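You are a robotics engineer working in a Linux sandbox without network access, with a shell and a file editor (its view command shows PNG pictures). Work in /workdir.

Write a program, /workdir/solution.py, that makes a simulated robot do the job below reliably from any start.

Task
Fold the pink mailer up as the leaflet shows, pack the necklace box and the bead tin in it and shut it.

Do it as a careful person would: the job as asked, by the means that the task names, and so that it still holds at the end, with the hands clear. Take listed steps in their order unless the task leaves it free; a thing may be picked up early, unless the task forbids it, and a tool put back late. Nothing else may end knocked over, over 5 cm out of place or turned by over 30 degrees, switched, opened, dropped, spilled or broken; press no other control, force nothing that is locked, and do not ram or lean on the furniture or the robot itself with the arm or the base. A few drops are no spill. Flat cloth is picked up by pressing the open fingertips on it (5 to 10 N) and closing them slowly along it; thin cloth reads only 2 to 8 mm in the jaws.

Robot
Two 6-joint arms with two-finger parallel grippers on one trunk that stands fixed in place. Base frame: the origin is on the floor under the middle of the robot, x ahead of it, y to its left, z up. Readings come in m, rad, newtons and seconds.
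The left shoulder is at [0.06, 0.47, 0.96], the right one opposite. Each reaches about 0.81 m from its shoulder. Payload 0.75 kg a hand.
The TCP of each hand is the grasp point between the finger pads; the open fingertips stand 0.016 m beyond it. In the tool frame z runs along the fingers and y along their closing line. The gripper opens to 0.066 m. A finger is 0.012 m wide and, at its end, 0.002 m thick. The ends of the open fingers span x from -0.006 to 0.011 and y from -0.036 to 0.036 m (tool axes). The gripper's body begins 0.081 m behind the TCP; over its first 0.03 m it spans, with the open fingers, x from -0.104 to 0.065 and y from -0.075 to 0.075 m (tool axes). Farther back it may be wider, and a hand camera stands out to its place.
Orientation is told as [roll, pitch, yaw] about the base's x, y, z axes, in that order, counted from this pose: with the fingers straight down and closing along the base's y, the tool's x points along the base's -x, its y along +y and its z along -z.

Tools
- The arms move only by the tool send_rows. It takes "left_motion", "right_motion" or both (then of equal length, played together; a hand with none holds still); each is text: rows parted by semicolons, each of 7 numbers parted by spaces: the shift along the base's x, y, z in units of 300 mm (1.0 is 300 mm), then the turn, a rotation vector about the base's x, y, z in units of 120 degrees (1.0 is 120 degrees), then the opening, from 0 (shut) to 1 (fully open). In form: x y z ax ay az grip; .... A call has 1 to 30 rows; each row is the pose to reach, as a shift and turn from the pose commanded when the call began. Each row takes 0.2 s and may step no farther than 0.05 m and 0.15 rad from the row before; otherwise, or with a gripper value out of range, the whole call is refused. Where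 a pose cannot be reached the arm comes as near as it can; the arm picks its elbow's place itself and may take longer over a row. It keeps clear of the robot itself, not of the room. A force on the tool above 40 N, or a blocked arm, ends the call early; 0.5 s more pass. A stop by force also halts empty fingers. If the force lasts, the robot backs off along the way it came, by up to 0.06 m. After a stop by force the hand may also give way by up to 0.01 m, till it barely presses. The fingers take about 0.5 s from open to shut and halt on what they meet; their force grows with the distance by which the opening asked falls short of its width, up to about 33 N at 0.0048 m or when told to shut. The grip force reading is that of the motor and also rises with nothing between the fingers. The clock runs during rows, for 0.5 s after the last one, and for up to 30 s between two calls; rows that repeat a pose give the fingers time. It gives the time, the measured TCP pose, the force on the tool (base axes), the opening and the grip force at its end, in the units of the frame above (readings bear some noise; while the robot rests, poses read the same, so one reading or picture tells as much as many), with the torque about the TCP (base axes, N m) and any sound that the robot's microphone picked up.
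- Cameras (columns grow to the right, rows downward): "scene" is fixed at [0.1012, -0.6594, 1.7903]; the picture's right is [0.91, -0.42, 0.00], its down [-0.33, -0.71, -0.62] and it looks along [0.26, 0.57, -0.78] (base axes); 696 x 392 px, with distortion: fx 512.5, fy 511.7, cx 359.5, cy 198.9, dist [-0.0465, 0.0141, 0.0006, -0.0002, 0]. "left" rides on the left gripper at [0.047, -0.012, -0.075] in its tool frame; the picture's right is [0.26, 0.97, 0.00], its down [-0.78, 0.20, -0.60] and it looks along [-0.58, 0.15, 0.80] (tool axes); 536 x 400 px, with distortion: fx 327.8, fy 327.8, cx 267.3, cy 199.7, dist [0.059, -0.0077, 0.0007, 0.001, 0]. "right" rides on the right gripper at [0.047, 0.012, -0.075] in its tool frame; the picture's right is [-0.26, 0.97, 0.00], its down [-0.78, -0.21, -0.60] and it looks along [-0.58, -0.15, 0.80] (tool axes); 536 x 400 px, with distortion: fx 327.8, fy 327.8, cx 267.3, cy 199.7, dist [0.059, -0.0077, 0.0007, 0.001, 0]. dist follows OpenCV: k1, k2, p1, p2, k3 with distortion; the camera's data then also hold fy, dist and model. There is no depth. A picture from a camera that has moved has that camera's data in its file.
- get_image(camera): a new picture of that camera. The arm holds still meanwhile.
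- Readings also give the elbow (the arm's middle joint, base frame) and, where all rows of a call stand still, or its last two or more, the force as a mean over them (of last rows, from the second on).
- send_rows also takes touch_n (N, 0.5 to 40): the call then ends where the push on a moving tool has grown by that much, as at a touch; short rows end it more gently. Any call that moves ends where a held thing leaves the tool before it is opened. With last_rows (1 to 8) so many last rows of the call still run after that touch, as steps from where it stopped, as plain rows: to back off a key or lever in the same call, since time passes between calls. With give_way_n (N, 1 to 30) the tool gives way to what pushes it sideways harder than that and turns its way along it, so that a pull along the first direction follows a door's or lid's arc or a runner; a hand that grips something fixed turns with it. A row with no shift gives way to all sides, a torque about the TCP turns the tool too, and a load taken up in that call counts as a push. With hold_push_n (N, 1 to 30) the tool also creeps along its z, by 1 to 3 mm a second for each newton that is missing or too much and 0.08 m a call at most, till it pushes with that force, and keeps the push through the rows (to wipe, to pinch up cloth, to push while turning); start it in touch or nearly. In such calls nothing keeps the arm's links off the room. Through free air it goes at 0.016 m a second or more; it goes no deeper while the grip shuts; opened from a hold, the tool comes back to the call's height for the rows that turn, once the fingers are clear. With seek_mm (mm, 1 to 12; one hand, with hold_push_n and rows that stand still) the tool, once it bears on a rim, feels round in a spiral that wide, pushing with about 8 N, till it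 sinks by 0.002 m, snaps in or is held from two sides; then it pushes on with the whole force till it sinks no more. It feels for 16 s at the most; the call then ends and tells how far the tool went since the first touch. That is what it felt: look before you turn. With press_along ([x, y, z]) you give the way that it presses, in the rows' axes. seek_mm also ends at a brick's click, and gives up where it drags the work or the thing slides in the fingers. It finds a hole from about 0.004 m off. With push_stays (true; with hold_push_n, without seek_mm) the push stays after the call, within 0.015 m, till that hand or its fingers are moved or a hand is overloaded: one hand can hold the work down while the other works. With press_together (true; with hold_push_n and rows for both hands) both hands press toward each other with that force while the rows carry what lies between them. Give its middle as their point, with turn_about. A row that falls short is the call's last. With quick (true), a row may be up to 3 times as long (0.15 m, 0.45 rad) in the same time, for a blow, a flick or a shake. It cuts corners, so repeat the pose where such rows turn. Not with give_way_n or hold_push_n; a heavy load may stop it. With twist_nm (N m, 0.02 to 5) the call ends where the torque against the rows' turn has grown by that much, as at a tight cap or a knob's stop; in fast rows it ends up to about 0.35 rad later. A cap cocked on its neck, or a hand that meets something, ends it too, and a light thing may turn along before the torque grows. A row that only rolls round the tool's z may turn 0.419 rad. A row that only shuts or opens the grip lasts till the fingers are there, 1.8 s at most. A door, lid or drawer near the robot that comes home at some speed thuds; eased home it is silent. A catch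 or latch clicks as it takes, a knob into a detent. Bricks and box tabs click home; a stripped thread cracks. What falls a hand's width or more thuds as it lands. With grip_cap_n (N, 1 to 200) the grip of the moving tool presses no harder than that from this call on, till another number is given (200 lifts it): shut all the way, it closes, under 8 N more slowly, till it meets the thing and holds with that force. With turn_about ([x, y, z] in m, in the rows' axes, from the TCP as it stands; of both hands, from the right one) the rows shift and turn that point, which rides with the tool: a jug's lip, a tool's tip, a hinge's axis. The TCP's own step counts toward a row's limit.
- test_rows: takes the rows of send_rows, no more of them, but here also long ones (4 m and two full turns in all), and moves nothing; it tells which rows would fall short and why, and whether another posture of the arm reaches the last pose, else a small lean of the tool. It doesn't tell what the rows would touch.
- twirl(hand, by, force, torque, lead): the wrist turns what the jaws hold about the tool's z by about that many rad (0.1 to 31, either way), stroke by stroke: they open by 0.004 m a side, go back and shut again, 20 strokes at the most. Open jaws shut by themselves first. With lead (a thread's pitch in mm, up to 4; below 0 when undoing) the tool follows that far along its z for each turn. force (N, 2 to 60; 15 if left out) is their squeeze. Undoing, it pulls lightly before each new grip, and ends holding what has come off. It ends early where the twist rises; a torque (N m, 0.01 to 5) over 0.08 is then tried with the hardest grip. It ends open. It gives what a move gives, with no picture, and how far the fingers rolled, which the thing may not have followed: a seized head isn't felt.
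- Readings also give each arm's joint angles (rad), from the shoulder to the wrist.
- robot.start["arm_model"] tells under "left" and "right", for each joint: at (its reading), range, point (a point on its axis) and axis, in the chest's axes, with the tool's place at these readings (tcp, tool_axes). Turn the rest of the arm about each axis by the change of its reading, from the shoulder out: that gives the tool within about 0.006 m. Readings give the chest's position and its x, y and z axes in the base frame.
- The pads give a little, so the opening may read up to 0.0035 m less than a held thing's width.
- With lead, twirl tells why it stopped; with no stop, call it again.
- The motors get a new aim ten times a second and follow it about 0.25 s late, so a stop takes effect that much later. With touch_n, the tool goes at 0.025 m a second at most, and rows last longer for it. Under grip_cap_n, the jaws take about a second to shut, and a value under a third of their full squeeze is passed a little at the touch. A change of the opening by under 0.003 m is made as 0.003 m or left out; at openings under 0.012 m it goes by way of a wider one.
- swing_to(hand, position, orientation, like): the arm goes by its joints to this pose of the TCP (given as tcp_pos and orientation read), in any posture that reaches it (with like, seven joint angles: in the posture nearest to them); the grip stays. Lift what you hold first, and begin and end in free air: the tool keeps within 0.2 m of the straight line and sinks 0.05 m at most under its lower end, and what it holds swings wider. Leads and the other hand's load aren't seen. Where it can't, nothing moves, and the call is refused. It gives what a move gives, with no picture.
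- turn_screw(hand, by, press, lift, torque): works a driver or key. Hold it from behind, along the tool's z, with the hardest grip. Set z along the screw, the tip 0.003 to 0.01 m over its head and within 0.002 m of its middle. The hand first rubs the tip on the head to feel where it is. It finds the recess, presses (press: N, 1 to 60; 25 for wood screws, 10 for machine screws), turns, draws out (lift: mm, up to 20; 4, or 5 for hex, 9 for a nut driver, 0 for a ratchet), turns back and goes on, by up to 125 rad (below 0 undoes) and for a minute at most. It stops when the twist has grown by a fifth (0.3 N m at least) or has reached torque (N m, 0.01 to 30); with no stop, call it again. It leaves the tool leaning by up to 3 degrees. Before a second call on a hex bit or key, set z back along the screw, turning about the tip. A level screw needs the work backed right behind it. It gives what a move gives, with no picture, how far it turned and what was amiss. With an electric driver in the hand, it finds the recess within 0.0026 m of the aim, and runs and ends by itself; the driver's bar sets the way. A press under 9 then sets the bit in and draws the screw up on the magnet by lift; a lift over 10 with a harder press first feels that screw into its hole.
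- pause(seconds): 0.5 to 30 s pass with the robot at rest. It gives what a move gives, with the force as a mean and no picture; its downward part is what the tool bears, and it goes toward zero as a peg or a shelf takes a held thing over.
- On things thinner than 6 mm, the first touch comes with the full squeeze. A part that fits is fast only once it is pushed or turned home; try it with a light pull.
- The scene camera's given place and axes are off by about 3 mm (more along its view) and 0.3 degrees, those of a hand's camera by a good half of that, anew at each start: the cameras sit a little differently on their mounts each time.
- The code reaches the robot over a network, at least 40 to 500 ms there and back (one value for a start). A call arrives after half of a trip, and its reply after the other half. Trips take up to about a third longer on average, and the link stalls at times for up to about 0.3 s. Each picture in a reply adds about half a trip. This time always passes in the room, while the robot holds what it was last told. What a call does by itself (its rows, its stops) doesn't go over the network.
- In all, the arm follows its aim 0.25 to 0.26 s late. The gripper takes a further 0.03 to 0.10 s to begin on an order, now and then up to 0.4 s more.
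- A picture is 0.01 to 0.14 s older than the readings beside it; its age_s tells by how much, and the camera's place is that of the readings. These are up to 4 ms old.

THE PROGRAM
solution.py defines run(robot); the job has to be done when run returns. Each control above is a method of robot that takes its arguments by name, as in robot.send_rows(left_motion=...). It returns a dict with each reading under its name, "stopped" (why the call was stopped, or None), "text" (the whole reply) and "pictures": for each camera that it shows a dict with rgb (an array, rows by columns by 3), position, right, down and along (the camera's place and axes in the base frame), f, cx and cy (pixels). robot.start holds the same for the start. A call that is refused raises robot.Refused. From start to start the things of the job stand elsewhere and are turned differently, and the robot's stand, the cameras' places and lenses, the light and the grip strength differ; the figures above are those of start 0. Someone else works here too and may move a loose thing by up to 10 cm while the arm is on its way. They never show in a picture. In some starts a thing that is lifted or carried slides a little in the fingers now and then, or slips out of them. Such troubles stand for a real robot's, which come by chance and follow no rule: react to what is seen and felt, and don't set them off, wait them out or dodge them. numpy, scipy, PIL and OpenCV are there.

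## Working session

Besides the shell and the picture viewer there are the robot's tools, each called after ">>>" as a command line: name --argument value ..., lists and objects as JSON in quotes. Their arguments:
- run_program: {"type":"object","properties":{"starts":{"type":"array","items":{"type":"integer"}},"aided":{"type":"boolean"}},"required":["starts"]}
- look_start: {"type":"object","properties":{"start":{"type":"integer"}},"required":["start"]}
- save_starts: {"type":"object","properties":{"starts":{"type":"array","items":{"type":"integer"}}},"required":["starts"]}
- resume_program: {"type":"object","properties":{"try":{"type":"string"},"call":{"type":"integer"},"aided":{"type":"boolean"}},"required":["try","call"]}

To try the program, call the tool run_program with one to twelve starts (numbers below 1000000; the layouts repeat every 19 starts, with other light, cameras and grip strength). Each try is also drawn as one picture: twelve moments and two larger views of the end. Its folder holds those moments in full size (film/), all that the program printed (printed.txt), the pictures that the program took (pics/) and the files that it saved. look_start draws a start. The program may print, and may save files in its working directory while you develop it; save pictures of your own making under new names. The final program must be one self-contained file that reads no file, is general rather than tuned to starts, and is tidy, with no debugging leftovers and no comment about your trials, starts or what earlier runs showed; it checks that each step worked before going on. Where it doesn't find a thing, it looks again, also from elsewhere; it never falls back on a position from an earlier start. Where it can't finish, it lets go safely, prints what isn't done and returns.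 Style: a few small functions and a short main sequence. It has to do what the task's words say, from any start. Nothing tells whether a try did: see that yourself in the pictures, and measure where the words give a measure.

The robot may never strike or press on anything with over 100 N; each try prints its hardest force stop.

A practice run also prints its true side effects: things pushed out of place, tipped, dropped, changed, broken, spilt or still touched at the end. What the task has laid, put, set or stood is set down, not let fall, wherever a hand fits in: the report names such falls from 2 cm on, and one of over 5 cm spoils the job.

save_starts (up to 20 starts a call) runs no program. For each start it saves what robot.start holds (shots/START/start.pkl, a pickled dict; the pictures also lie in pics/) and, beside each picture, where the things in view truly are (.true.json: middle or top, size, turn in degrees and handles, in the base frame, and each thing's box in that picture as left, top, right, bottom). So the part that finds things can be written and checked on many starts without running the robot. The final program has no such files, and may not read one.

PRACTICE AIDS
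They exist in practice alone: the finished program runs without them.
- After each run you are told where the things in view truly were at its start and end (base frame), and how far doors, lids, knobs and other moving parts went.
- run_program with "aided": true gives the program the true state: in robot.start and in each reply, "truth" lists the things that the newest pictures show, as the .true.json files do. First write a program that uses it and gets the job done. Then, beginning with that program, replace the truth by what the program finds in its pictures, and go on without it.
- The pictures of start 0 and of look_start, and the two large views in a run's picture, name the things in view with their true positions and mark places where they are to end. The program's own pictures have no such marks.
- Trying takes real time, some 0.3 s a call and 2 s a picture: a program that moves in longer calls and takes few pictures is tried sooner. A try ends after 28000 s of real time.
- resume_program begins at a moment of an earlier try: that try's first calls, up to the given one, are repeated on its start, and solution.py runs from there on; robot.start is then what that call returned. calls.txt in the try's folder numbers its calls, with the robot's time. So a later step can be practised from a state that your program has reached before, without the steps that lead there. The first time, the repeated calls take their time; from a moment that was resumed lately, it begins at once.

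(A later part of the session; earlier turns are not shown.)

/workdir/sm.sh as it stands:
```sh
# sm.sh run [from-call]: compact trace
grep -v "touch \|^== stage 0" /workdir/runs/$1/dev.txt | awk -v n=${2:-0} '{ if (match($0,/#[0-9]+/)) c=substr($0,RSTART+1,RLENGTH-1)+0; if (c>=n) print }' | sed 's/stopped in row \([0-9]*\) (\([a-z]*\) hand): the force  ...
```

>>> run_program --starts '[3,4,6,7,9,11,12,17]' --aided true

```text
start 3: the program ran to its end; ended at 2158 s after 1019 calls; force stops 1, the hardest at 40 N; side effects: none; picture: runs/074_start3/film.png
truly, at the start (base frame, m): pink mailer middle [0.347, 0.247, 0.741], turned -63.0 degrees; necklace box middle [0.288, -0.218, 0.758], turned 179.0 degrees; pink mailer inside top [0.35, 0.249, 0.743], turned -63.0 degrees; bead tin middle [0.296, -0.114, 0.757], turned -5.0 degrees; blue bead board middle [0.291, -0.178, 0.744], turned 175.0 degrees; pink mailer back wall middle [0.43, 0.29, 0.741], turned to -0.0 degrees (shut 90.0, open 0.0); pink mailer left outer wall middle [0.287, 0.362, 0.741], turned to 0.0 degrees (shut 90.0, open 0.0); pink mailer left back ear middle [0.372, 0.398, 0.741], turned to 0.0 degrees (shut 90.0, open 0.0); pink mailer left wall top middle [0.271, 0.393, 0.741], turned to 0.0 degrees (shut 90.0, open 0.0); pink mailer front wall middle [0.265, 0.204, 0.741], turned to 0.0 degrees (shut 90.0, open 0.0); pink mailer right front ear middle [0.322, 0.096, 0.741], turned to -0.0 degrees (shut 90.0, open 0.0); pink mailer left front ear middle [0.209, 0.313, 0.741], turned to -0.0 degrees (shut 90.0, open 0.0); pink mailer lid middle [0.511, 0.332, 0.741], turned to -0.0 degrees (shut 90.0, open 0.0); pink mailer left inner wall middle [0.255,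 0.424, 0.741], turned to 0.0 degrees (shut 90.0, open 0.0); pink mailer left lid wing middle [0.461, 0.43, 0.741], turned to 0.0 degrees (shut 90.0, open 0.0); pink mailer right back ear middle [0.485, 0.18, 0.741], turned to 0.0 degrees (shut 90.0, open 0.0)
truly, at the end (base frame, m): pink mailer middle [0.321, 0.091, 0.741], turned -66.0 degrees; blue bead board middle [0.291, -0.179, 0.744], turned 175.0 degrees; pink mailer right wall top middle [0.359, 0.004, 0.805], turned to 88.7 degrees (shut 90.0, open 0.0); pink mailer right front ear middle [0.328, -0.01, 0.772], turned to 89.5 degrees (shut 90.0, open 0.0); pink mailer left wall top middle [0.282, 0.178, 0.804], turned to 90.8 degrees (shut 90.0, open 0.0); pink mailer right outer wall middle [0.361, 0.001, 0.773], turned to 89.6 degrees (shut 90.0, open 0.0); pink mailer right lid wing middle [0.356, 0.011, 0.779], turned to 89.1 degrees (shut 90.0, open 0.0); pink mailer right inner wall middle [0.358, 0.008, 0.774], turned to 90.7 degrees (shut 90.0, open 0.0); pink mailer left outer wall middle [0.28, 0.181, 0.773], turned to 89.6 degrees (shut 90.0, open 0.0); pink mailer left inner wall middle [0.283, 0.175, 0.773], turned to 88.6 degrees (shut 90.0, open 0.0); pink mailer left lid wing middle [0.286, 0.169, 0.779], turned to 94.2 degrees (shut 90.0, open 0.0); pink mailer front wall middle [0.264, 0.066, 0.773], turned to 89.2 degrees (shut 90.0, open 0.0); pink mailer tuck flap middle [0.267, 0.067, 0.772], turned to 88.6 degrees (shut 90.0, open 0.0); pink mailer lid middle [0.321, 0.091, 0.802], turned to 91.0 degrees (shut 90.0, open 0.0); pink mailer back wall middle [0.376, 0.116, 0.773], turned to 91.2 degrees (shut 90.0, open 0.0); teal t-shirt middle [0.63, -0.287, 0.772], its own corners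 (two of the hem, then the upper outer ends) [[0.634, -0.366, 0.741], [0.626, -0.294, 0.741], [0.728, -0.238, 0.741], [0.553, -0.342, 0.741]], the middle of its top edge [0.652, -0.203, 0.745], 20% lying open
truly, parts that move: pink mailer back wall turns from 90 (shut) to 0 (open) degrees: -0 at the start, -0.1 to 145.5 on the way, 91.2 at the end; pink mailer left outer wall turns from 90 (shut) to 0 (open) degrees: 0 at the start, -0.8 to 90.4 on the way, 89.6 at the end; pink mailer left back ear turns from 90 (shut) to 0 (open) degrees: 0 at the start, -51.1 to 149.4 on the way, 89.6 at the end; pink mailer left wall top turns from 90 (shut) to 0 (open) degrees: 0 at the start, -0.1 to 98.1 on the way, 90.8 at the end; pink mailer front wall turns from 90 (shut) to 0 (open) degrees: 0 at the start, -2 to 151.9 on the way, 89.2 at the end; pink mailer right front ear turns from 90 (shut) to 0 (open) degrees: -0 at the start, -43.1 to 148.9 on the way, 89.5 at the end; pink mailer left front ear turns from 90 (shut) to 0 (open) degrees: -0 at the start, -54 to 154.1 on the way, 89.5 at the end; pink mailer lid turns from 90 (shut) to 0 (open) degrees: -0 at the start, -6.7 to 91 on the way, 91 at the end
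OK #1018 t2158 real3266 fixes[555, 666, 945]

start 4: the program ran to its end; ended at 1670 s after 740 calls; force stops 0; side effects: none; picture: runs/074_start4/film.png
truly, at the start (base frame, m): pink mailer middle [0.329, 0.156, 0.741], turned -69.0 degrees; necklace box middle [0.384, -0.235, 0.758], turned -36.0 degrees; pink mailer inside top [0.332, 0.157, 0.743], turned -69.0 degrees; bead tin middle [0.317, -0.315, 0.757], turned 140.0 degrees; pink mailer front wall middle [0.242, 0.123, 0.741], turned to 0.0 degrees (shut 90.0, open 0.0); pink mailer right front ear middle [0.286, 0.009, 0.741], turned to -0.0 degrees (shut 90.0, open 0.0); blue bead board middle [0.358, -0.266, 0.744], turned -40.0 degrees; pink mailer right outer wall middle [0.374, 0.034, 0.741], turned to 0.0 degrees (shut 90.0, open 0.0); pink mailer right inner wall middle [0.399, -0.031, 0.741], turned to 0.0 degrees (shut 90.0, open 0.0); pink mailer right wall top middle [0.387, 0.001, 0.741], turned to 0.0 degrees (shut 90.0, open 0.0); pink mailer left front ear middle [0.2, 0.238, 0.741], turned to -0.0 degrees (shut 90.0, open 0.0); pink mailer back wall middle [0.416, 0.188, 0.741], turned to -0.0 degrees (shut 90.0, open 0.0); pink mailer left outer wall middle [0.283, 0.277, 0.741], turned to 0.0 degrees (shut 90.0, open 0.0); pink mailer right back ear middle [0.457, 0.073, 0.741], turned to 0.0 degrees (shut 90.0, open 0.0); pink mailer left wall top middle [0.271, 0.31, 0.741], turned to 0.0 degrees (shut 90.0, open 0.0); pink mailer left back ear middle [0.371, 0.302, 0.741], turned to 0.0 degrees (shut 90.0, open 0.0)
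truly, at the end (base frame, m): pink mailer middle [0.319, 0.086, 0.741], turned -68.0 degrees; necklace box middle [0.335, 0.061, 0.753], turned 115.0 degrees; pink mailer inside top [0.323, 0.087, 0.743], turned -68.0 degrees; bead tin middle [0.317, -0.315, 0.757], turned 140.0 degrees; pink mailer left lid wing middle [0.335, 0.212, 0.865], turned to 0.0 degrees (shut 90.0, open 0.0); pink mailer left front ear middle [0.252, 0.161, 0.772], turned to 89.5 degrees (shut 90.0, open 0.0); pink mailer left wall top middle [0.283, 0.174, 0.804], turned to 92.6 degrees (shut 90.0, open 0.0); pink mailer front wall middle [0.262, 0.062, 0.773], turned to 89.4 degrees (shut 90.0, open 0.0); pink mailer tuck flap middle [0.378, 0.11, 0.952], turned to 0.0 degrees (shut 90.0, open 0.0); pink mailer left outer wall middle [0.282, 0.177, 0.773], turned to 89.6 degrees (shut 90.0, open 0.0); pink mailer left inner wall middle [0.285, 0.17, 0.773], turned to 86.7 degrees (shut 90.0, open 0.0); pink mailer lid middle [0.377, 0.11, 0.864], turned to 0.0 degrees (shut 90.0, open 0.0); pink mailer right front ear middle [0.324, -0.015, 0.772], turned to 89.5 degrees (shut 90.0, open 0.0); pink mailer right wall top middle [0.356, -0.002, 0.805], turned to 88.8 degrees (shut 90.0, open 0.0); pink mailer right inner wall middle [0.354, 0.001, 0.774], turned to 90.6 degrees (shut 90.0, open 0.0); pink mailer back wall middle [0.377, 0.109, 0.773], turned to 89.4 degrees (shut 90.0, open 0.0)
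truly, parts that move: pink mailer front wall turns from 90 (shut) to 0 (open) degrees: 0 at the start, -1.3 to 151.8 on the way, 89.4 at the end; pink mailer right front ear turns from 90 (shut) to 0 (open) degrees: -0 at the start, -42.5 to 146.8 on the way, 89.5 at the end; pink mailer right outer wall turns from 90 (shut) to 0 (open) degrees: 0 at the start, -5.1 to 90.4 on the way, 89.6 at the end; pink mailer right inner wall turns from 90 (shut) to 0 (open) degrees: 0 at the start, 0 to 107.1 on the way, 90.6 at the end; pink mailer right wall top turns from 90 (shut) to 0 (open) degrees: 0 at the start, -0.2 to 98.8 on the way, 88.8 at the end; pink mailer left front ear turns from 90 (shut) to 0 (open) degrees: -0 at the start, -55.2 to 137.2 on the way, 89.5 at the end; pink mailer back wall turns from 90 (shut) to 0 (open) degrees: -0 at the start, -0.2 to 144.7 on the way, 89.4 at the end; pink mailer left outer wall turns from 90 (shut) to 0 (open) degrees: 0 at the start, -0.9 to 90.6 on the way, 89.6 at the end
FAIL packing: the mailer is not seen clearly #739 t1639 real2460 fixes[427, 683]

start 6: the program ran to its end; ended at 836 s after 401 calls; force stops 0; side effects: order box right inner is still touched; picture: runs/074_start6/film.png
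truly, at the start (base frame, m): pink mailer middle [0.372, 0.179, 0.741], turned -81.0 degrees; necklace box middle [0.436, -0.223, 0.758], turned 153.0 degrees; pink mailer inside top [0.376, 0.179, 0.743], turned -81.0 degrees; bead tin middle [0.489, -0.134, 0.757], turned -31.0 degrees; pink mailer left back ear middle [0.445, 0.314, 0.741], turned to 0.0 degrees (shut 90.0, open 0.0); pink mailer left outer wall middle [0.353, 0.307, 0.741], turned to 0.0 degrees (shut 90.0, open 0.0); pink mailer left wall top middle [0.348, 0.342, 0.741], turned to 0.0 degrees (shut 90.0, open 0.0); pink mailer back wall middle [0.464, 0.193, 0.741], turned to -0.0 degrees (shut 90.0, open 0.0); pink mailer left inner wall middle [0.343, 0.376, 0.741], turned to 0.0 degrees (shut 90.0, open 0.0); pink mailer left lid wing middle [0.539, 0.316, 0.741], turned to 0.0 degrees (shut 90.0, open 0.0); pink mailer left front ear middle [0.263, 0.286, 0.741], turned to -0.0 degrees (shut 90.0, open 0.0); pink mailer lid middle [0.555, 0.206, 0.741], turned to -0.0 degrees (shut 90.0, open 0.0); pink mailer front wall middle [0.281, 0.165, 0.741], turned to 0.0 degrees (shut 90.0, open 0.0); pink mailer right back ear middle [0.481, 0.071, 0.741], turned to 0.0 degrees (shut 90.0, open 0.0); pink mailer tuck flap middle [0.642, 0.219, 0.741], turned to -0.0 degrees (shut 90.0, open 0.0); pink mailer right outer wall middle [0.392, 0.05, 0.741], turned to 0.0 degrees (shut 90.0, open 0.0)
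truly, at the end (base frame, m): pink mailer middle [0.355, 0.145, 0.742], turned -92.0 degrees; necklace box middle [0.436, -0.223, 0.758], turned 153.0 degrees; pink mailer inside top [0.359, 0.145, 0.743], turned -92.0 degrees; bead tin middle [0.49, -0.134, 0.757], turned -31.0 degrees; pink mailer right inner wall middle [0.348, -0.054, 0.741], turned to 0.2 degrees (shut 90.0, open 0.0); pink mailer right wall top middle [0.349, -0.02, 0.741], turned to -0.1 degrees (shut 90.0, open 0.0); pink mailer right outer wall middle [0.35, 0.015, 0.742], turned to -0.1 degrees (shut 90.0, open 0.0); pink mailer right front ear middle [0.281, 0.026, 0.772], turned to -15.8 degrees (shut 90.0, open 0.0); pink mailer tuck flap middle [0.505, 0.139, 0.933], turned to -0.0 degrees (shut 90.0, open 0.0); pink mailer right back ear middle [0.428, 0.02, 0.768], turned to -5.0 degrees (shut 90.0, open 0.0); pink mailer lid middle [0.469, 0.14, 0.853], turned to 2.6 degrees (shut 90.0, open 0.0); pink mailer left lid wing middle [0.474, 0.251, 0.853], turned to -1.3 degrees (shut 90.0, open 0.0); pink mailer right lid wing middle [0.465, 0.03, 0.854], turned to 0.4 degrees (shut 90.0, open 0.0); blue bead board middle [0.457, -0.189, 0.744], turned 149.0 degrees; pink mailer front wall middle [0.293, 0.147, 0.773], turned to 89.1 degrees (shut 90.0, open 0.0); pink mailer back wall middle [0.431, 0.142, 0.77], turned to 63.4 degrees (shut 90.0, open 0.0)
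truly, parts that move: pink mailer left back ear turns from 90 (shut) to 0 (open) degrees: 0 at the start, -50.7 to 150.2 on the way, 88.2 at the end; pink mailer left outer wall turns from 90 (shut) to 0 (open) degrees: 0 at the start, -0.7 to 0.7 on the way, 0.1 at the end; pink mailer left wall top turns from 90 (shut) to 0 (open) degrees: 0 at the start, 0 to 0.9 on the way, 0.3 at the end; pink mailer back wall turns from 90 (shut) to 0 (open) degrees: -0 at the start, -0 to 144.1 on the way, 63.4 at the end; pink mailer left inner wall turns from 90 (shut) to 0 (open) degrees: 0 at the start, 0 to 0.5 on the way, 0.2 at the end; pink mailer left lid wing turns from 90 (shut) to 0 (open) degrees: 0 at the start, -8 to 0 on the way, -1.3 at the end; pink mailer left front ear turns from 90 (shut) to 0 (open) degrees: -0 at the start, -52.2 to 139.5 on the way, 82.7 at the end; pink mailer lid turns from 90 (shut) to 0 (open) degrees: -0 at the start, -0.6 to 21.2 on the way, 2.6 at the end
FAIL the left side: the back wall is not upright #400 t835 real1094 fixes[]

start 7: the program ran to its end; ended at 2271 s after 1027 calls; force stops 1, the hardest at 40 N; side effects: none; picture: runs/074_start7/film.png
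truly, at the start (base frame, m): pink mailer middle [0.361, 0.23, 0.741], turned -62.0 degrees; necklace box middle [0.309, -0.244, 0.758], turned 180.0 degrees; pink mailer inside top [0.364, 0.231, 0.743], turned -62.0 degrees; bead tin middle [0.317, -0.14, 0.757], turned -4.0 degrees; pink mailer back wall middle [0.443, 0.273, 0.741], turned to -0.0 degrees (shut 90.0, open 0.0); pink mailer left back ear middle [0.385, 0.38, 0.741], turned to 0.0 degrees (shut 90.0, open 0.0); pink mailer left outer wall middle [0.301, 0.345, 0.741], turned to 0.0 degrees (shut 90.0, open 0.0); pink mailer right back ear middle [0.499, 0.163, 0.741], turned to 0.0 degrees (shut 90.0, open 0.0); pink mailer lid middle [0.524, 0.315, 0.741], turned to -0.0 degrees (shut 90.0, open 0.0); pink mailer front wall middle [0.278, 0.187, 0.741], turned to 0.0 degrees (shut 90.0, open 0.0); pink mailer right outer wall middle [0.421, 0.114, 0.741], turned to 0.0 degrees (shut 90.0, open 0.0); pink mailer left wall top middle [0.285, 0.376, 0.741], turned to 0.0 degrees (shut 90.0, open 0.0); blue bead board middle [0.312, -0.204, 0.744], turned 176.0 degrees; pink mailer left lid wing middle [0.474, 0.413, 0.741], turned to 0.0 degrees (shut 90.0, open 0.0); pink mailer right wall top middle [0.437, 0.083, 0.741], turned to 0.0 degrees (shut 90.0, open 0.0); pink mailer left front ear middle [0.223, 0.296, 0.741], turned to -0.0 degrees (shut 90.0, open 0.0)
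truly, at the end (base frame, m): pink mailer middle [0.322, 0.093, 0.741], turned -66.0 degrees; necklace box middle [0.333, 0.059, 0.753], turned -74.0 degrees; pink mailer inside top [0.326, 0.095, 0.743], turned -66.0 degrees; bead tin middle [0.316, 0.131, 0.752], turned 99.0 degrees; pink mailer tuck flap middle [0.355, 0.108, 0.928], turned to 83.8 degrees (shut 90.0, open 0.0); pink mailer left lid wing middle [0.323, 0.188, 0.866], turned to 92.0 degrees (shut 90.0, open 0.0); blue bead board middle [0.312, -0.204, 0.744], turned 176.0 degrees; pink mailer lid middle [0.379, 0.118, 0.864], turned to -0.8 degrees (shut 90.0, open 0.0); pink mailer left wall top middle [0.284, 0.181, 0.805], turned to 89.8 degrees (shut 90.0, open 0.0); pink mailer right lid wing middle [0.393, 0.028, 0.866], turned to 86.1 degrees (shut 90.0, open 0.0); pink mailer left inner wall middle [0.286, 0.177, 0.774], turned to 89.5 degrees (shut 90.0, open 0.0); pink mailer left outer wall middle [0.283, 0.184, 0.773], turned to 89.6 degrees (shut 90.0, open 0.0); pink mailer right wall top middle [0.36, 0.006, 0.805], turned to 86.1 degrees (shut 90.0, open 0.0); pink mailer back wall middle [0.378, 0.118, 0.773], turned to 89.9 degrees (shut 90.0, open 0.0); pink mailer right outer wall middle [0.361, 0.003, 0.773], turned to 89.6 degrees (shut 90.0, open 0.0); pink mailer right inner wall middle [0.358, 0.01, 0.774], turned to 93.2 degrees (shut 90.0, open 0.0)
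truly, parts that move: pink mailer back wall turns from 90 (shut) to 0 (open) degrees: -0 at the start, -0.2 to 147.1 on the way, 89.9 at the end; pink mailer left back ear turns from 90 (shut) to 0 (open) degrees: 0 at the start, -52.1 to 146.4 on the way, 89.5 at the end; pink mailer left outer wall turns from 90 (shut) to 0 (open) degrees: 0 at the start, -0.2 to 90.5 on the way, 89.6 at the end; pink mailer right back ear turns from 90 (shut) to 0 (open) degrees: 0 at the start, -26.7 to 155.8 on the way, 89.5 at the end; pink mailer lid turns from 90 (shut) to 0 (open) degrees: -0 at the start, -5.8 to 1.3 on the way, -0.8 at the end; pink mailer front wall turns from 90 (shut) to 0 (open) degrees: 0 at the start, -0.6 to 153.3 on the way, 89.5 at the end; pink mailer right outer wall turns from 90 (shut) to 0 (open) degrees: 0 at the start, -5.4 to 90.4 on the way, 89.6 at the end; pink mailer left wall top turns from 90 (shut) to 0 (open) degrees: 0 at the start, -0.1 to 95 on the way, 89.8 at the end
FAIL shutting the lid: the mailer is not seen clearly #1026 t2256 real3244 fixes[446, 591, 743, 989]

start 9: the program ran to its end; ended at 2085 s after 922 calls; force stops 0; side effects: order box left side is still touched; order box left inner is still touched; picture: runs/074_start9/film.png
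truly, at the start (base frame, m): pink mailer middle [0.315, 0.224, 0.741], turned -67.0 degrees; necklace box middle [0.333, -0.182, 0.758], turned 12.0 degrees; pink mailer inside top [0.319, 0.225, 0.743], turned -67.0 degrees; bead tin middle [0.348, -0.285, 0.757], turned -172.0 degrees; blue bead board middle [0.339, -0.222, 0.744], turned 8.0 degrees; pink mailer right inner wall middle [0.393, 0.04, 0.741], turned to 0.0 degrees (shut 90.0, open 0.0); pink mailer right wall top middle [0.38, 0.072, 0.741], turned to 0.0 degrees (shut 90.0, open 0.0); pink mailer front wall middle [0.23, 0.187, 0.741], turned to 0.0 degrees (shut 90.0, open 0.0); pink mailer right front ear middle [0.279, 0.075, 0.741], turned to -0.0 degrees (shut 90.0, open 0.0); pink mailer right outer wall middle [0.366, 0.104, 0.741], turned to 0.0 degrees (shut 90.0, open 0.0); pink mailer back wall middle [0.401, 0.26, 0.741], turned to -0.0 degrees (shut 90.0, open 0.0); pink mailer right back ear middle [0.447, 0.147, 0.741], turned to 0.0 degrees (shut 90.0, open 0.0); pink mailer left outer wall middle [0.264, 0.343, 0.741], turned to 0.0 degrees (shut 90.0, open 0.0); pink mailer left back ear middle [0.351, 0.372, 0.741], turned to 0.0 degrees (shut 90.0, open 0.0); pink mailer left wall top middle [0.25, 0.375, 0.741], turned to 0.0 degrees (shut 90.0, open 0.0); pink mailer lid middle [0.485, 0.296, 0.741], turned to -0.0 degrees (shut 90.0, open 0.0)
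truly, at the end (base frame, m): pink mailer middle [0.327, 0.086, 0.741], turned -70.0 degrees; necklace box middle [0.346, 0.058, 0.753], turned 107.0 degrees; pink mailer inside top [0.331, 0.087, 0.743], turned -70.0 degrees; bead tin middle [0.339, 0.122, 0.752], turned -104.0 degrees; pink mailer left wall top middle [0.294, 0.175, 0.804], turned to 92.2 degrees (shut 90.0, open 0.0); pink mailer left inner wall middle [0.295, 0.172, 0.773], turned to 88.3 degrees (shut 90.0, open 0.0); pink mailer left outer wall middle [0.293, 0.178, 0.773], turned to 89.6 degrees (shut 90.0, open 0.0); pink mailer left back ear middle [0.326, 0.187, 0.772], turned to 89.5 degrees (shut 90.0, open 0.0); pink mailer left lid wing middle [0.334, 0.18, 0.866], turned to 92.5 degrees (shut 90.0, open 0.0); pink mailer front wall middle [0.269, 0.064, 0.773], turned to 89.5 degrees (shut 90.0, open 0.0); pink mailer back wall middle [0.385, 0.107, 0.773], turned to 89.8 degrees (shut 90.0, open 0.0); pink mailer lid middle [0.386, 0.107, 0.864], turned to -0.6 degrees (shut 90.0, open 0.0); pink mailer tuck flap middle [0.36, 0.098, 0.927], turned to 84.7 degrees (shut 90.0, open 0.0); pink mailer right inner wall middle [0.359, 0.0, 0.773], turned to 87.2 degrees (shut 90.0, open 0.0); pink mailer right front ear middle [0.328, -0.015, 0.772], turned to 89.5 degrees (shut 90.0, open 0.0); pink mailer right wall top middle [0.36, -0.004, 0.804], turned to 92.1 degrees (shut 90.0, open 0.0)
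truly, parts that move: pink mailer right inner wall turns from 90 (shut) to 0 (open) degrees: 0 at the start, 0 to 110.3 on the way, 87.2 at the end; pink mailer right wall top turns from 90 (shut) to 0 (open) degrees: 0 at the start, -0.2 to 99.5 on the way, 92.1 at the end; pink mailer front wall turns from 90 (shut) to 0 (open) degrees: 0 at the start, -0.5 to 152.5 on the way, 89.5 at the end; pink mailer right front ear turns from 90 (shut) to 0 (open) degrees: -0 at the start, -45.3 to 153.2 on the way, 89.5 at the end; pink mailer right outer wall turns from 90 (shut) to 0 (open) degrees: 0 at the start, -5.9 to 90.5 on the way, 89.6 at the end; pink mailer back wall turns from 90 (shut) to 0 (open) degrees: -0 at the start, -0.2 to 144.4 on the way, 89.8 at the end; pink mailer right back ear turns from 90 (shut) to 0 (open) degrees: 0 at the start, -19.3 to 158.4 on the way, 89.5 at the end; pink mailer left outer wall turns from 90 (shut) to 0 (open) degrees: 0 at the start, -0.5 to 90.4 on the way, 89.6 at the end
FAIL the flap and the wings: the mailer is not seen clearly #921 t2054 real3070 fixes[484]

start 11: the program ran to its end; ended at 2317 s after 1005 calls; force stops 1, the hardest at 40 N; side effects: none; picture: runs/074_start11/film.png
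truly, at the start (base frame, m): pink mailer middle [0.421, 0.281, 0.741], turned -87.0 degrees; necklace box middle [0.316, -0.211, 0.758], turned 169.0 degrees; pink mailer inside top [0.425, 0.282, 0.743], turned -87.0 degrees; bead tin middle [0.343, -0.11, 0.757], turned -15.0 degrees; pink mailer left outer wall middle [0.414, 0.411, 0.741], turned to 0.0 degrees (shut 90.0, open 0.0); pink mailer left front ear middle [0.323, 0.398, 0.741], turned to -0.0 degrees (shut 90.0, open 0.0); pink mailer left wall top middle [0.412, 0.446, 0.741], turned to 0.0 degrees (shut 90.0, open 0.0); pink mailer front wall middle [0.328, 0.276, 0.741], turned to 0.0 degrees (shut 90.0, open 0.0); pink mailer left inner wall middle [0.41, 0.48, 0.741], turned to 0.0 degrees (shut 90.0, open 0.0); pink mailer left back ear middle [0.506, 0.409, 0.741], turned to 0.0 degrees (shut 90.0, open 0.0); pink mailer back wall middle [0.514, 0.286, 0.741], turned to -0.0 degrees (shut 90.0, open 0.0); blue bead board middle [0.327, -0.172, 0.744], turned 165.0 degrees; pink mailer right inner wall middle [0.432, 0.082, 0.741], turned to 0.0 degrees (shut 90.0, open 0.0); pink mailer right outer wall middle [0.428, 0.151, 0.741], turned to 0.0 degrees (shut 90.0, open 0.0); pink mailer right wall top middle [0.43, 0.117, 0.741], turned to 0.0 degrees (shut 90.0, open 0.0); pink mailer left lid wing middle [0.6, 0.402, 0.741], turned to 0.0 degrees (shut 90.0, open 0.0)
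truly, at the end (base frame, m): blue bead board middle [0.326, -0.172, 0.744], turned 165.0 degrees; pink mailer right wall top middle [0.353, -0.008, 0.805], turned to 88.3 degrees (shut 90.0, open 0.0); pink mailer right outer wall middle [0.355, -0.011, 0.773], turned to 89.6 degrees (shut 90.0, open 0.0); pink mailer right lid wing middle [0.351, 0.0, 0.779], turned to 89.1 degrees (shut 90.0, open 0.0); pink mailer right inner wall middle [0.352, -0.004, 0.774], turned to 91.0 degrees (shut 90.0, open 0.0); pink mailer left wall top middle [0.286, 0.17, 0.804], turned to 91.6 degrees (shut 90.0, open 0.0); pink mailer left outer wall middle [0.285, 0.173, 0.773], turned to 89.6 degrees (shut 90.0, open 0.0); pink mailer left inner wall middle [0.287, 0.167, 0.773], turned to 87.7 degrees (shut 90.0, open 0.0); pink mailer left lid wing middle [0.29, 0.161, 0.779], turned to 95.4 degrees (shut 90.0, open 0.0); pink mailer front wall middle [0.262, 0.059, 0.773], turned to 89.2 degrees (shut 90.0, open 0.0); pink mailer tuck flap middle [0.264, 0.06, 0.772], turned to 88.6 degrees (shut 90.0, open 0.0); pink mailer lid middle [0.32, 0.081, 0.802], turned to 91.0 degrees (shut 90.0, open 0.0); pink mailer back wall middle [0.376, 0.103, 0.773], turned to 91.2 degrees (shut 90.0, open 0.0); teal t-shirt middle [0.68, -0.237, 0.772], its own corners (two of the hem, then the upper outer ends) [[0.684, -0.316, 0.741], [0.676, -0.244, 0.741], [0.778, -0.188, 0.741], [0.603, -0.292, 0.741]], the middle of its top edge [0.702, -0.153, 0.745], 20% lying open
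truly, parts that move: pink mailer left outer wall turns from 90 (shut) to 0 (open) degrees: 0 at the start, 0 to 90.4 on the way, 89.6 at the end; pink mailer left front ear turns from 90 (shut) to 0 (open) degrees: -0 at the start, -48.9 to 153.1 on the way, 89.5 at the end; pink mailer left wall top turns from 90 (shut) to 0 (open) degrees: 0 at the start, 0 to 98.5 on the way, 91.6 at the end; pink mailer front wall turns from 90 (shut) to 0 (open) degrees: 0 at the start, -0.1 to 148.6 on the way, 89.2 at the end; pink mailer left inner wall turns from 90 (shut) to 0 (open) degrees: 0 at the start, 0 to 108.7 on the way, 87.7 at the end; pink mailer left back ear turns from 90 (shut) to 0 (open) degrees: 0 at the start, -49 to 147.1 on the way, 89.6 at the end; pink mailer back wall turns from 90 (shut) to 0 (open) degrees: -0 at the start, -0.1 to 144.8 on the way, 91.2 at the end; pink mailer right inner wall turns from 90 (shut) to 0 (open) degrees: 0 at the start, 0 to 108.9 on the way, 91 at the end
OK #1004 t2317 real3535 fixes[875, 935]

start 12: the program ran to its end; ended at 1536 s after 698 calls; force stops 0; side effects: order box left side is still touched; order box left inner is still touched; picture: runs/074_start12/film.png
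truly, at the start (base frame, m): pink mailer middle [0.364, 0.176, 0.741], turned -63.0 degrees; necklace box middle [0.347, -0.132, 0.758], turned -18.0 degrees; pink mailer inside top [0.368, 0.178, 0.743], turned -63.0 degrees; bead tin middle [0.307, -0.228, 0.757], turned 158.0 degrees; blue bead board middle [0.331, -0.169, 0.744], turned -22.0 degrees; pink mailer back wall middle [0.447, 0.219, 0.741], turned to -0.0 degrees (shut 90.0, open 0.0); pink mailer left back ear middle [0.39, 0.327, 0.741], turned to 0.0 degrees (shut 90.0, open 0.0); pink mailer left outer wall middle [0.305, 0.292, 0.741], turned to 0.0 degrees (shut 90.0, open 0.0); pink mailer right front ear middle [0.338, 0.025, 0.741], turned to -0.0 degrees (shut 90.0, open 0.0); pink mailer lid middle [0.529, 0.26, 0.741], turned to -0.0 degrees (shut 90.0, open 0.0); pink mailer left wall top middle [0.289, 0.323, 0.741], turned to 0.0 degrees (shut 90.0, open 0.0); pink mailer right inner wall middle [0.455, -0.001, 0.741], turned to 0.0 degrees (shut 90.0, open 0.0); pink mailer left lid wing middle [0.479, 0.359, 0.741], turned to 0.0 degrees (shut 90.0, open 0.0); pink mailer right wall top middle [0.439, 0.029, 0.741], turned to 0.0 degrees (shut 90.0, open 0.0); pink mailer front wall middle [0.282, 0.134, 0.741], turned to 0.0 degrees (shut 90.0, open 0.0); pink mailer left inner wall middle [0.274, 0.354, 0.741], turned to 0.0 degrees (shut 90.0, open 0.0)
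truly, at the end (base frame, m): pink mailer middle [0.319, 0.085, 0.741], turned -68.0 degrees; necklace box middle [0.347, -0.132, 0.758], turned -18.0 degrees; bead tin middle [0.307, -0.228, 0.757], turned 158.0 degrees; pink mailer left outer wall middle [0.282, 0.176, 0.773], turned to 90.0 degrees (shut 90.0, open 0.0); pink mailer left inner wall middle [0.284, 0.17, 0.773], turned to 88.9 degrees (shut 90.0, open 0.0); pink mailer left wall top middle [0.283, 0.173, 0.804], turned to 91.6 degrees (shut 90.0, open 0.0); pink mailer front wall middle [0.262, 0.062, 0.773], turned to 89.5 degrees (shut 90.0, open 0.0); pink mailer left lid wing middle [0.335, 0.211, 0.865], turned to 0.0 degrees (shut 90.0, open 0.0); pink mailer back wall middle [0.376, 0.109, 0.773], turned to 89.4 degrees (shut 90.0, open 0.0); pink mailer lid middle [0.376, 0.109, 0.864], turned to 0.8 degrees (shut 90.0, open 0.0); pink mailer right inner wall middle [0.353, 0.001, 0.773], turned to 88.8 degrees (shut 90.0, open 0.0); pink mailer right wall top middle [0.355, -0.003, 0.804], turned to 90.6 degrees (shut 90.0, open 0.0); pink mailer right outer wall middle [0.356, -0.006, 0.773], turned to 89.6 degrees (shut 90.0, open 0.0); pink mailer tuck flap middle [0.376, 0.109, 0.952], turned to 0.0 degrees (shut 90.0, open 0.0); pink mailer right lid wing middle [0.416, 0.006, 0.865], turned to 5.3 degrees (shut 90.0, open 0.0); blue bead board middle [0.331, -0.169, 0.744], turned -22.0 degrees
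truly, parts that move: pink mailer back wall turns from 90 (shut) to 0 (open) degrees: -0 at the start, -0.2 to 146.7 on the way, 89.4 at the end; pink mailer left back ear turns from 90 (shut) to 0 (open) degrees: 0 at the start, -51.9 to 151.2 on the way, 89.6 at the end; pink mailer left outer wall turns from 90 (shut) to 0 (open) degrees: 0 at the start, -0.3 to 90.4 on the way, 90 at the end; pink mailer right front ear turns from 90 (shut) to 0 (open) degrees: -0 at the start, -31.7 to 138.9 on the way, 89.5 at the end; pink mailer lid turns from 90 (shut) to 0 (open) degrees: -0 at the start, -0.4 to 1.1 on the way, 0.8 at the end; pink mailer left wall top turns from 90 (shut) to 0 (open) degrees: 0 at the start, 0 to 98.6 on the way, 91.6 at the end; pink mailer right inner wall turns from 90 (shut) to 0 (open) degrees: 0 at the start, 0 to 106.8 on the way, 88.8 at the end; pink mailer left lid wing turns from 90 (shut) to 0 (open) degrees: 0 at the start, 0 to 0 on the way, 0 at the end
FAIL packing: the mailer is not seen clearly #697 t1509 real2271 fixes[]

start 17: the program ran to its end; ended at 1646 s after 728 calls; force stops 0; side effects: order box left side is still touched; order box left inner is still touched; order box lid is still touched; picture: runs/074_start17/film.png
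truly, at the start (base frame, m): pink mailer middle [0.361, 0.235, 0.741], turned -94.0 degrees; necklace box middle [0.425, -0.119, 0.758], turned -70.0 degrees; pink mailer inside top [0.365, 0.235, 0.743], turned -94.0 degrees; bead tin middle [0.325, -0.148, 0.757], turned 106.0 degrees; pink mailer right inner wall middle [0.348, 0.037, 0.741], turned to 0.0 degrees (shut 90.0, open 0.0); blue bead board middle [0.387, -0.13, 0.744], turned -74.0 degrees; pink mailer right wall top middle [0.351, 0.071, 0.741], turned to 0.0 degrees (shut 90.0, open 0.0); pink mailer left outer wall middle [0.37, 0.365, 0.741], turned to 0.0 degrees (shut 90.0, open 0.0); pink mailer back wall middle [0.454, 0.229, 0.741], turned to -0.0 degrees (shut 90.0, open 0.0); pink mailer front wall middle [0.269, 0.242, 0.741], turned to 0.0 degrees (shut 90.0, open 0.0); pink mailer left back ear middle [0.461, 0.352, 0.741], turned to 0.0 degrees (shut 90.0, open 0.0); pink mailer right outer wall middle [0.353, 0.106, 0.741], turned to 0.0 degrees (shut 90.0, open 0.0); pink mailer right front ear middle [0.262, 0.119, 0.741], turned to -0.0 degrees (shut 90.0, open 0.0); pink mailer left wall top middle [0.372, 0.4, 0.741], turned to 0.0 degrees (shut 90.0, open 0.0); pink mailer left front ear middle [0.278, 0.364, 0.741], turned to -0.0 degrees (shut 90.0, open 0.0); pink mailer left inner wall middle [0.374, 0.434, 0.741], turned to 0.0 degrees (shut 90.0, open 0.0)
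truly, at the end (base frame, m): pink mailer middle [0.293, 0.113, 0.741], turned -75.0 degrees; necklace box middle [0.425, -0.119, 0.758], turned -70.0 degrees; pink mailer inside top [0.297, 0.114, 0.743], turned -75.0 degrees; bead tin middle [0.325, -0.148, 0.757], turned 106.0 degrees; pink mailer left inner wall middle [0.269, 0.201, 0.773], turned to 86.5 degrees (shut 90.0, open 0.0); pink mailer left outer wall middle [0.267, 0.208, 0.773], turned to 90.0 degrees (shut 90.0, open 0.0); pink mailer left front ear middle [0.235, 0.196, 0.772], turned to 89.6 degrees (shut 90.0, open 0.0); pink mailer left wall top middle [0.268, 0.204, 0.804], turned to 94.0 degrees (shut 90.0, open 0.0); pink mailer front wall middle [0.233, 0.097, 0.773], turned to 89.4 degrees (shut 90.0, open 0.0); pink mailer back wall middle [0.353, 0.129, 0.773], turned to 88.6 degrees (shut 90.0, open 0.0); pink mailer left lid wing middle [0.328, 0.237, 0.865], turned to -0.2 degrees (shut 90.0, open 0.0); pink mailer lid middle [0.357, 0.13, 0.864], turned to -1.8 degrees (shut 90.0, open 0.0); pink mailer right inner wall middle [0.317, 0.024, 0.775], turned to 99.0 degrees (shut 90.0, open 0.0); pink mailer right front ear middle [0.284, 0.012, 0.772], turned to 89.5 degrees (shut 90.0, open 0.0); pink mailer right outer wall middle [0.318, 0.018, 0.773], turned to 89.6 degrees (shut 90.0, open 0.0); pink mailer right wall top middle [0.318, 0.021, 0.805], turned to 80.3 degrees (shut 90.0, open 0.0)
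truly, parts that move: pink mailer right inner wall turns from 90 (shut) to 0 (open) degrees: 0 at the start, 0 to 108.4 on the way, 99 at the end; pink mailer right wall top turns from 90 (shut) to 0 (open) degrees: 0 at the start, -0.2 to 99.1 on the way, 80.3 at the end; pink mailer left outer wall turns from 90 (shut) to 0 (open) degrees: 0 at the start, -0.4 to 90.8 on the way, 90 at the end; pink mailer back wall turns from 90 (shut) to 0 (open) degrees: -0 at the start, -0 to 145.1 on the way, 88.6 at the end; pink mailer front wall turns from 90 (shut) to 0 (open) degrees: 0 at the start, -1.5 to 155.8 on the way, 89.4 at the end; pink mailer left back ear turns from 90 (shut) to 0 (open) degrees: 0 at the start, -50.8 to 164 on the way, 89.6 at the end; pink mailer right outer wall turns from 90 (shut) to 0 (open) degrees: 0 at the start, -6.1 to 90.4 on the way, 89.6 at the end; pink mailer right front ear turns from 90 (shut) to 0 (open) degrees: -0 at the start, -56.7 to 145.1 on the way, 89.5 at the end
FAIL the right side: the mailer is not seen clearly #727 t1619 real2608 fixes[117, 212, 414, 487, 513, 682]
```

```bash
cd /workdir
cat > an.sh <<'E'
# an.sh run [width]: anomalies of a batch
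for d in /workdir/runs/$1*; do echo "## ${d##*_}"; sh /workdir/sm.sh ${d##*/} 0 ${2:-150} | grep -E '\*|AGAIN|!!|FAIL|BUG|False' | grep -v "heard: click\|left the tool"; done
E
sh an.sh 074 135
```

```text
## start11
 !! 212 ['left stop r5 40 N 
 !! 523 ['right hand out of reach, approached as far as the arm can: row 2 (row 2: joint 2 at its end (1 is at the shoulder); short by 
 spot #699 necklace box False [316. -211. 748.]
 see #853 l2 M324,83,18 plan[6. 3. 1.] e[5.5 3.1 0.9] lid:-1(1) flap:84(85) Lw:96(90) AGAIN
 see #858 l3 M324,83,18 plan[6. 3. 1.] e[5.5 3.1 0.9] lid:-1(1) flap:84(85) Lw:96(90) AGAIN
 see #864 l3 M323,83,18 plan[7. 3. 1.] e[6.5 3.1 0.9] AGAIN
 see #870 l3 M323,83,18 plan[7. 3. 1.] e[6.9 2. 0.6] Ri:91(68)* AGAIN
 see #875 l3 M323,83,18 plan[7. 2. 1.] e[7.8 2.8 0.6] Ri:91(60)* 
 see #916 r1 M322,82,18 plan[6. 3. 1.] e[6. 3.5 0.6] lid:-1(1) Rw:39(42) AGAIN
 see #921 r2 M322,82,18 plan[6. 3. 1.] e[6. 3.5 0.6] lid:-1(1) Rw:39(42) AGAIN
 see #926 r3 M322,82,18 plan[6. 3. 1.] e[6. 3.5 0.6] lid:-1(1) Rw:39(42) AGAIN
 see #930 r3 M322,82,18 plan[6. 3. 1.] e[4.8 2.7 0.4] Li:88(62)* AGAIN
 see #935 r3 M322,82,18 plan[5. 3. 0.] e[4.8 1.8 0.6] Li:88(52)* Ro:90(98)* Rt:88(65)* 
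 !! 982 ["left hand out of reach, approached as far as the arm can: row 29 (row 29: the arm would meet the robot's body; short by 0.005
## start12
 see #70 l1 M308,273,15 plan[10. 17. -15.] e[2.9 -1.7 -0.3] AGAIN
 see #477 r2 M295,221,12 plan[5. -1. 0.] e[5. -1. 0.] AGAIN
 see #497 r1 M296,221,13 e[2. -0.7 -1.1] front:89(88) Rfe:6(10) AGAIN
 see #557 r2 M296,222,13 e[-0.3 -2.3 -1.7] back:89(88) Rbe:90(86) AGAIN
 see #631 r2 M300,139,17 e[2. 1. 0.] AGAIN
 see #679 r2 M319,86,22 e[1. -1. 0.] AGAIN
 see #682 r3 M319,86,22 e[1. -1. 0.] AGAIN
 see #686 r3 M319,86,22 e[1. -1. 0.] AGAIN
 see #691 r3 M319,85,22 e[1. 0. 0.] AGAIN
 see #697 r3 M319,85,22 e[1. 0. 0.] AGAIN
== end FAIL packing: the mailer is not seen clearly #697 real2271
## start17
 see #117 l1 M322,192,-2 plan[6. -4. -1.] e[10.1 -4.8 -1. ]* Lbe:21(20) 
 see #212 l1 M401,210,0 plan[9. -5. -1.] e[10. -4.6 -0.4]* Lfe:22(20) 
 !! 216 ["left hand out of reach, approached as far as the arm can: row 3 (row 3: the arm would meet the robot's body; short by 0.002 m
 !! 217 ["left hand out of reach, approached as far as the arm can: row 1 (row 1: the arm would meet the robot's body; short by 0.006 m
 !! 218 ['the left wrist leant on something, up to 23 N']
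 see #238 l2 M396,210,1 plan[5. 0. -1.] e[9.7 -4.7 -0.6] front:93(92) Lfe:3(3) Rfe:-31(-31) AGAIN
 see #414 l2 M401,210,0 plan[9. -7. -1.] e[6.6 -6. -0.6] Lo:90(90) Lt:80(95)* Li:99(92) 
 see #459 r2 M298,198,13 plan[2. -8. -1.] e[2. -8. -1.] AGAIN
 see #476 r1 M299,198,14 plan[6. -4. -1.] e[6.5 -3.9 -1.3] front:88(89) Rfe:-8(10)* AGAIN
 see #481 r2 M299,198,14 plan[6. -4. -1.] e[6.5 -3.9 -1.3] front:88(89) Rfe:-8(10)* AGAIN
 see #484 r3 M299,198,14 plan[6. -4. -1.] e[6.5 -3.9 -1.3] front:88(89) Rfe:-8(10)* AGAIN
 see #487 r3 M299,198,14 plan[6. -4. -1.] e[6.2 -5.2 -0.5] Lfe:90(81)* Lw:0(-11)* 
 see #501 r1 M300,199,14 plan[5. -6. -0.] e[5.2 -6.2 -0.5] front:89(88) Rfe:5(10) AGAIN
 see #505 r2 M300,199,14 plan[5. -6. -0.] e[5.2 -6.2 -0.5] front:89(88) Rfe:5(10) AGAIN
 see #508 r3 M300,199,14 plan[5. -6. -0.] e[5.2 -6.2 -0.5] front:89(88) Rfe:5(10) AGAIN
 see #513 r3 M300,199,14 plan[5. -6. -0.] e[7.3 -4.2 -0.6] Lw:0(-7)* 
 see #533 r2 M300,198,14 plan[7. -3. -1.] e[7.3 -3.2 -0.6] front:89(87) Rfe:86(86) AGAIN
 see #552 r1 M298,198,13 plan[10. -1. -0.] e[9.9 -0.7 -0.4] back:89(89) Rbe:12(10) AGAIN
 see #578 r2 M299,199,14 plan[8. -3. -2.] e[7.6 -3.3 -2. ] back:89(88) Rbe:91(86) Rw:35(-0)* AGAIN
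 see #583 r3 M299,199,14 plan[8. -3. -2.] e[7.6 -3.3 -2. ] back:89(88) Rbe:91(86) Rw:35(-0)* AGAIN
 see #589 r3 M299,199,14 plan[8. -3. -2.] e[6.9 -3.4 -0.5] AGAIN
 see #668 r2 M296,113,16 plan[6. -3. 1.] e[6. -3. 1.] AGAIN
 see #671 r3 M296,113,16 plan[6. -3. 1.] e[6. -3. 1.] AGAIN
 see #676 r3 M296,113,16 plan[6. -3. 1.] e[6. -3. 1.] AGAIN
 see #682 r3 M296,113,16 plan[6. -3. 1.] e[6.2 -4.5 -0.2] Lo:90(83)* Rfe:86(94)* 
 see #708 r2 M291,112,14 plan[11. -4. 2.] e[11.2 -3.5 1.8]* Ro:90(90) Rt:80(90) Ri:99(90) Rw:78(34)* AGAIN
 see #712 r3 M292,112,15 plan[10. -4. 1.] e[10.2 -3.5 0.8]* Ro:90(90) Rt:80(90) Ri:99(90) Rw:78(34)* AGAIN
 see #717 r3 M292,112,15 plan[10. -4. 1.] e[10.2 -3.5 0.8]* Rw:78(34)* AGAIN
 see #721 r3 M293,113,15 plan[9. -5. 1.] e[9.2 -4.5 0.8] Rw:78(34)* AGAIN
 see #727 r3 M293,113,15 plan[9. -5. 1.] e[9.2 -4.5 0.8] Rw:78(34)* AGAIN
== end FAIL the right side: the mailer is not seen clearly #727 real2608
## start3
 see #69 l1 M314,156,13 plan[3. 18. -13.] e[3.7 -4.9 0.2] AGAIN
 !! 227 ["left hand out of reach, approached as far as the arm can: row 3 (row 3: the arm would meet the robot's body; short by 0.002 m
 !! 228 ["left hand out of reach, approached as far as the arm can: row 1 (row 1: the arm would meet the robot's body; short by 0.005 m
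 see #555 r2 M294,195,13 plan[4. -6. -1.] e[3.7 -4.8 -0. ] back:89(88) Rbe:93(93) Rw:52(-2)* 
 !! 630 ['right stop r19 40 N 
 see #660 r2 M297,111,17 plan[4. -4. -0.] e[4.5 -5. -0.2] Ro:31?(64) Rt:61(57) Ri:49(53) Rw:83(51)* AGAIN
 see #666 r3 M297,111,17 plan[4. -5. -0.] e[4.2 -5.4 0. ] Ro:31?(63) Rt:61(65) Ri:49(45) Rw:83(50)* 
 see #804 r1 M322,93,25 e[0.6 -2.4 -1.2] AGAIN
 see #809 r2 M322,93,25 e[0.6 -2.4 -1.2] AGAIN
 see #857 l2 M322,91,24 plan[4. -5. 0.] e[3.7 -4.5 0.1] lid:-1(1) flap:85(88) Lw:-14(-12) AGAIN
 see #925 r2 M322,88,24 e[3.3 -3.3 -0.9] lid:-1(-1) Rw:75(74) AGAIN
 see #928 r3 M322,88,24 e[3.3 -3.3 -0.9] lid:-1(-1) Rw:75(74) AGAIN
 see #934 r3 M322,88,24 e[3.3 -3.3 -0.9] AGAIN
 see #940 r3 M322,88,24 e[3.3 -3.3 -0.9] AGAIN
 see #945 r3 M322,88,24 e[6.3 -5.3 -0.6] Li:88(73)* 
## start4
 spot #49 board False [358. -266. 740.]
 spot #51 board False [358. -266. 740.]
 see #427 l2 M401,149,-2 plan[1. -6. -0.] e[0.9 -5.6 0. ] Lo:90(90) Lt:81(97)* Li:99(83)* 
 see #485 r1 M298,132,12 plan[-1. -6. -0.] e[-1. -6.2 -0.1] front:88(90) Rfe:2(10)* AGAIN
 see #489 r2 M298,132,12 plan[-1. -6. -0.] e[-1. -6.2 -0.1] front:88(90) Rfe:2(10)* AGAIN
 see #494 r3 M298,132,12 plan[-1. -6. -0.] e[-1. -6.2 -0.1] front:88(90) Rfe:2(10)* AGAIN
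 see #531 r1 M295,131,11 e[3.2 -3.2 -0. ] back:88(88) Rbe:12(10) AGAIN
 see #536 r2 M296,131,11 e[2.2 -3.2 -0. ] back:88(88) Rbe:12(10) AGAIN
 see #663 r2 M320,85,23 e[0. 0. -1.] Rt:89(72)* AGAIN
 see #668 r3 M320,85,23 e[0. 0. -1.] Rt:89(72)* AGAIN
 see #672 r3 M320,86,22 e[0. -1. 0.] Rt:89(72)* AGAIN
 see #678 r3 M319,86,22 e[0.2 -5.2 -0. ] AGAIN
 see #683 r3 M319,86,22 plan[0. -5. -0.] e[0.8 -4.7 -0.1] Lt:94(74)* 
 see #716 r1 M319,86,22 e[1.5 -3.7 -0.4] AGAIN
 see #721 r2 M319,86,22 e[1.5 -3.7 -0.4] AGAIN
 see #723 r3 M319,86,22 e[1.5 -3.7 -0.4] AGAIN
 see #727 r3 M319,86,22 e[1.5 -3.7 -0.4] AGAIN
 see #733 r3 M319,86,22 e[1.5 -3.7 -0.4] AGAIN
 see #739 r3 M319,86,22 e[1.5 -3.7 -0.4] AGAIN
== end FAIL packing: the mailer is not seen clearly #739 real2460
## start6
 !! 256 ['stopped in row 11 (left hand): the arm was blocked (hand on something outside); the commanded pose is now the measured one']
 see #270 l2 M375,140,-8 plan[34. 4. -8.] e[-2.5 4. 0.6] back:64(64) Lbe:36(38) AGAIN
 see #314 l2 M368,142,-6 plan[4. 2. -1.] e[-2.8 2.6 0.8] back:64(63) Lbe:89(90) AGAIN
 see #342 l2 M366,142,-5 e[-2.3 3. 0.2] back:64(64) Lbe:90(87) AGAIN
 see #368 l2 M361,143,-4 e[-3.9 4. 0.9] back:64(63) Lbe:88(88) AGAIN
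 see #395 l2 M355,145,-2 e[-1.3 2.8 0.4] back:63(62) Lbe:88(86) AGAIN
== end FAIL the left side: the back wall is not upright #400 real1094
## start7
 see #73 l1 M316,135,11 plan[4. 30. -12.] e[2.5 5.8 0.4] AGAIN
 see #446 l2 M404,162,-2 plan[1. 7. 1.] e[2. 5.4 0.1] Lo:90(89) Lt:80(97)* Li:99(83)* 
 !! 504 ["right hand out of reach, approached as far as the arm can: row 2 (row 2: the arm would meet the robot's body; short by 0.005 
 see #591 r2 M297,167,13 plan[3. 5. -2.] e[1.9 8.1 0.1] back:88(88) Rbe:93(93) Rw:60(-1)* 
 see #737 r2 M291,98,16 plan[12. 11. 1.] e[12.4 11.1 1.4]* Ro:-0?(90) Rt:80(90) Ri:99(90) Rw:86(60)* AGAIN
 see #743 r3 M292,98,16 plan[11. 11. 1.] e[3.2 6.8 -0.6] Ro:-0?(91) Rt:80(86) Ri:99(96) Rw:86(60)* 
 !! 812 ['right stop r1 40 N 
 see #920 l1 M323,93,24 plan[5. 6. 0.] e[4.8 5.7 0.5] lid:-1(1) Lw:35(37) AGAIN
 see #972 r2 M322,93,23 plan[5. 4. 1.] e[5.5 3.8 1.4] lid:-1(-0) Rw:86(85) AGAIN
 see #977 r3 M322,93,23 plan[5. 4. 1.] e[5.5 3.8 1.4] lid:-1(-0) Rw:86(85) AGAIN
 see #983 r3 M322,93,23 plan[5. 4. 1.] e[6.6 6.5 0.2] Li:90(72)* Rt:86(48)* Ri:93(48)* AGAIN
 see #989 r3 M322,93,23 plan[7. 7. 0.] e[5.6 6. 0.4] Li:90(64)* Rt:86(57)* Ri:93(42)* 
 see #1004 l2 M322,93,24 plan[6. 6. -1.] e[5.6 6. -0.6] lid:-1(0) flap:84(84) AGAIN
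 see #1009 l3 M322,93,24 plan[6. 6. -1.] e[5.6 6. -0.6] lid:-1(0) flap:84(84) AGAIN
 see #1015 l3 M322,93,24 plan[6. 6. -1.] e[5.6 6. -0.6] AGAIN
 see #1021 l3 M322,93,24 plan[6. 6. -1.] e[4.4 5.2 0.4] Lt:90(64)* Li:90(42)* Rfe:90(82)* Ri:93(69)* AGAIN
 see #1026 l3 M322,93,24 plan[4. 5. 0.] e[3.9 5.5 0.4] Li:90(70)* Rfe:90(80)* Ri:93(59)* AGAIN
== end FAIL shutting the lid: the mailer is not seen clearly #1026 real3244
## start9
 see #73 l1 M332,121,11 plan[-14. 11. -12.] e[0.8 -3.2 -0.6] AGAIN
 see #484 r2 M299,143,12 e[3.1 -3.6 -0.4] Lt:94(77)* Li:86(102)* 
 see #900 r2 M326,85,20 plan[4. -2. 0.] e[4. -1.6 0. ] lid:-1(-1) Rw:1(0) AGAIN
 see #904 r3 M326,85,20 plan[4. -2. 0.] e[4. -1.6 0. ] lid:-1(-1) Rw:1(0) AGAIN
 see #910 r3 M326,86,20 plan[4. -3. 0.] e[4. -2.6 0. ] AGAIN
 see #915 r3 M327,86,20 e[3. -2.6 0. ] AGAIN
 see #921 r3 M327,86,20 e[3. -2.6 0. ] AGAIN
== end FAIL the flap and the wings: the mailer is not seen clearly #921 real3070
```

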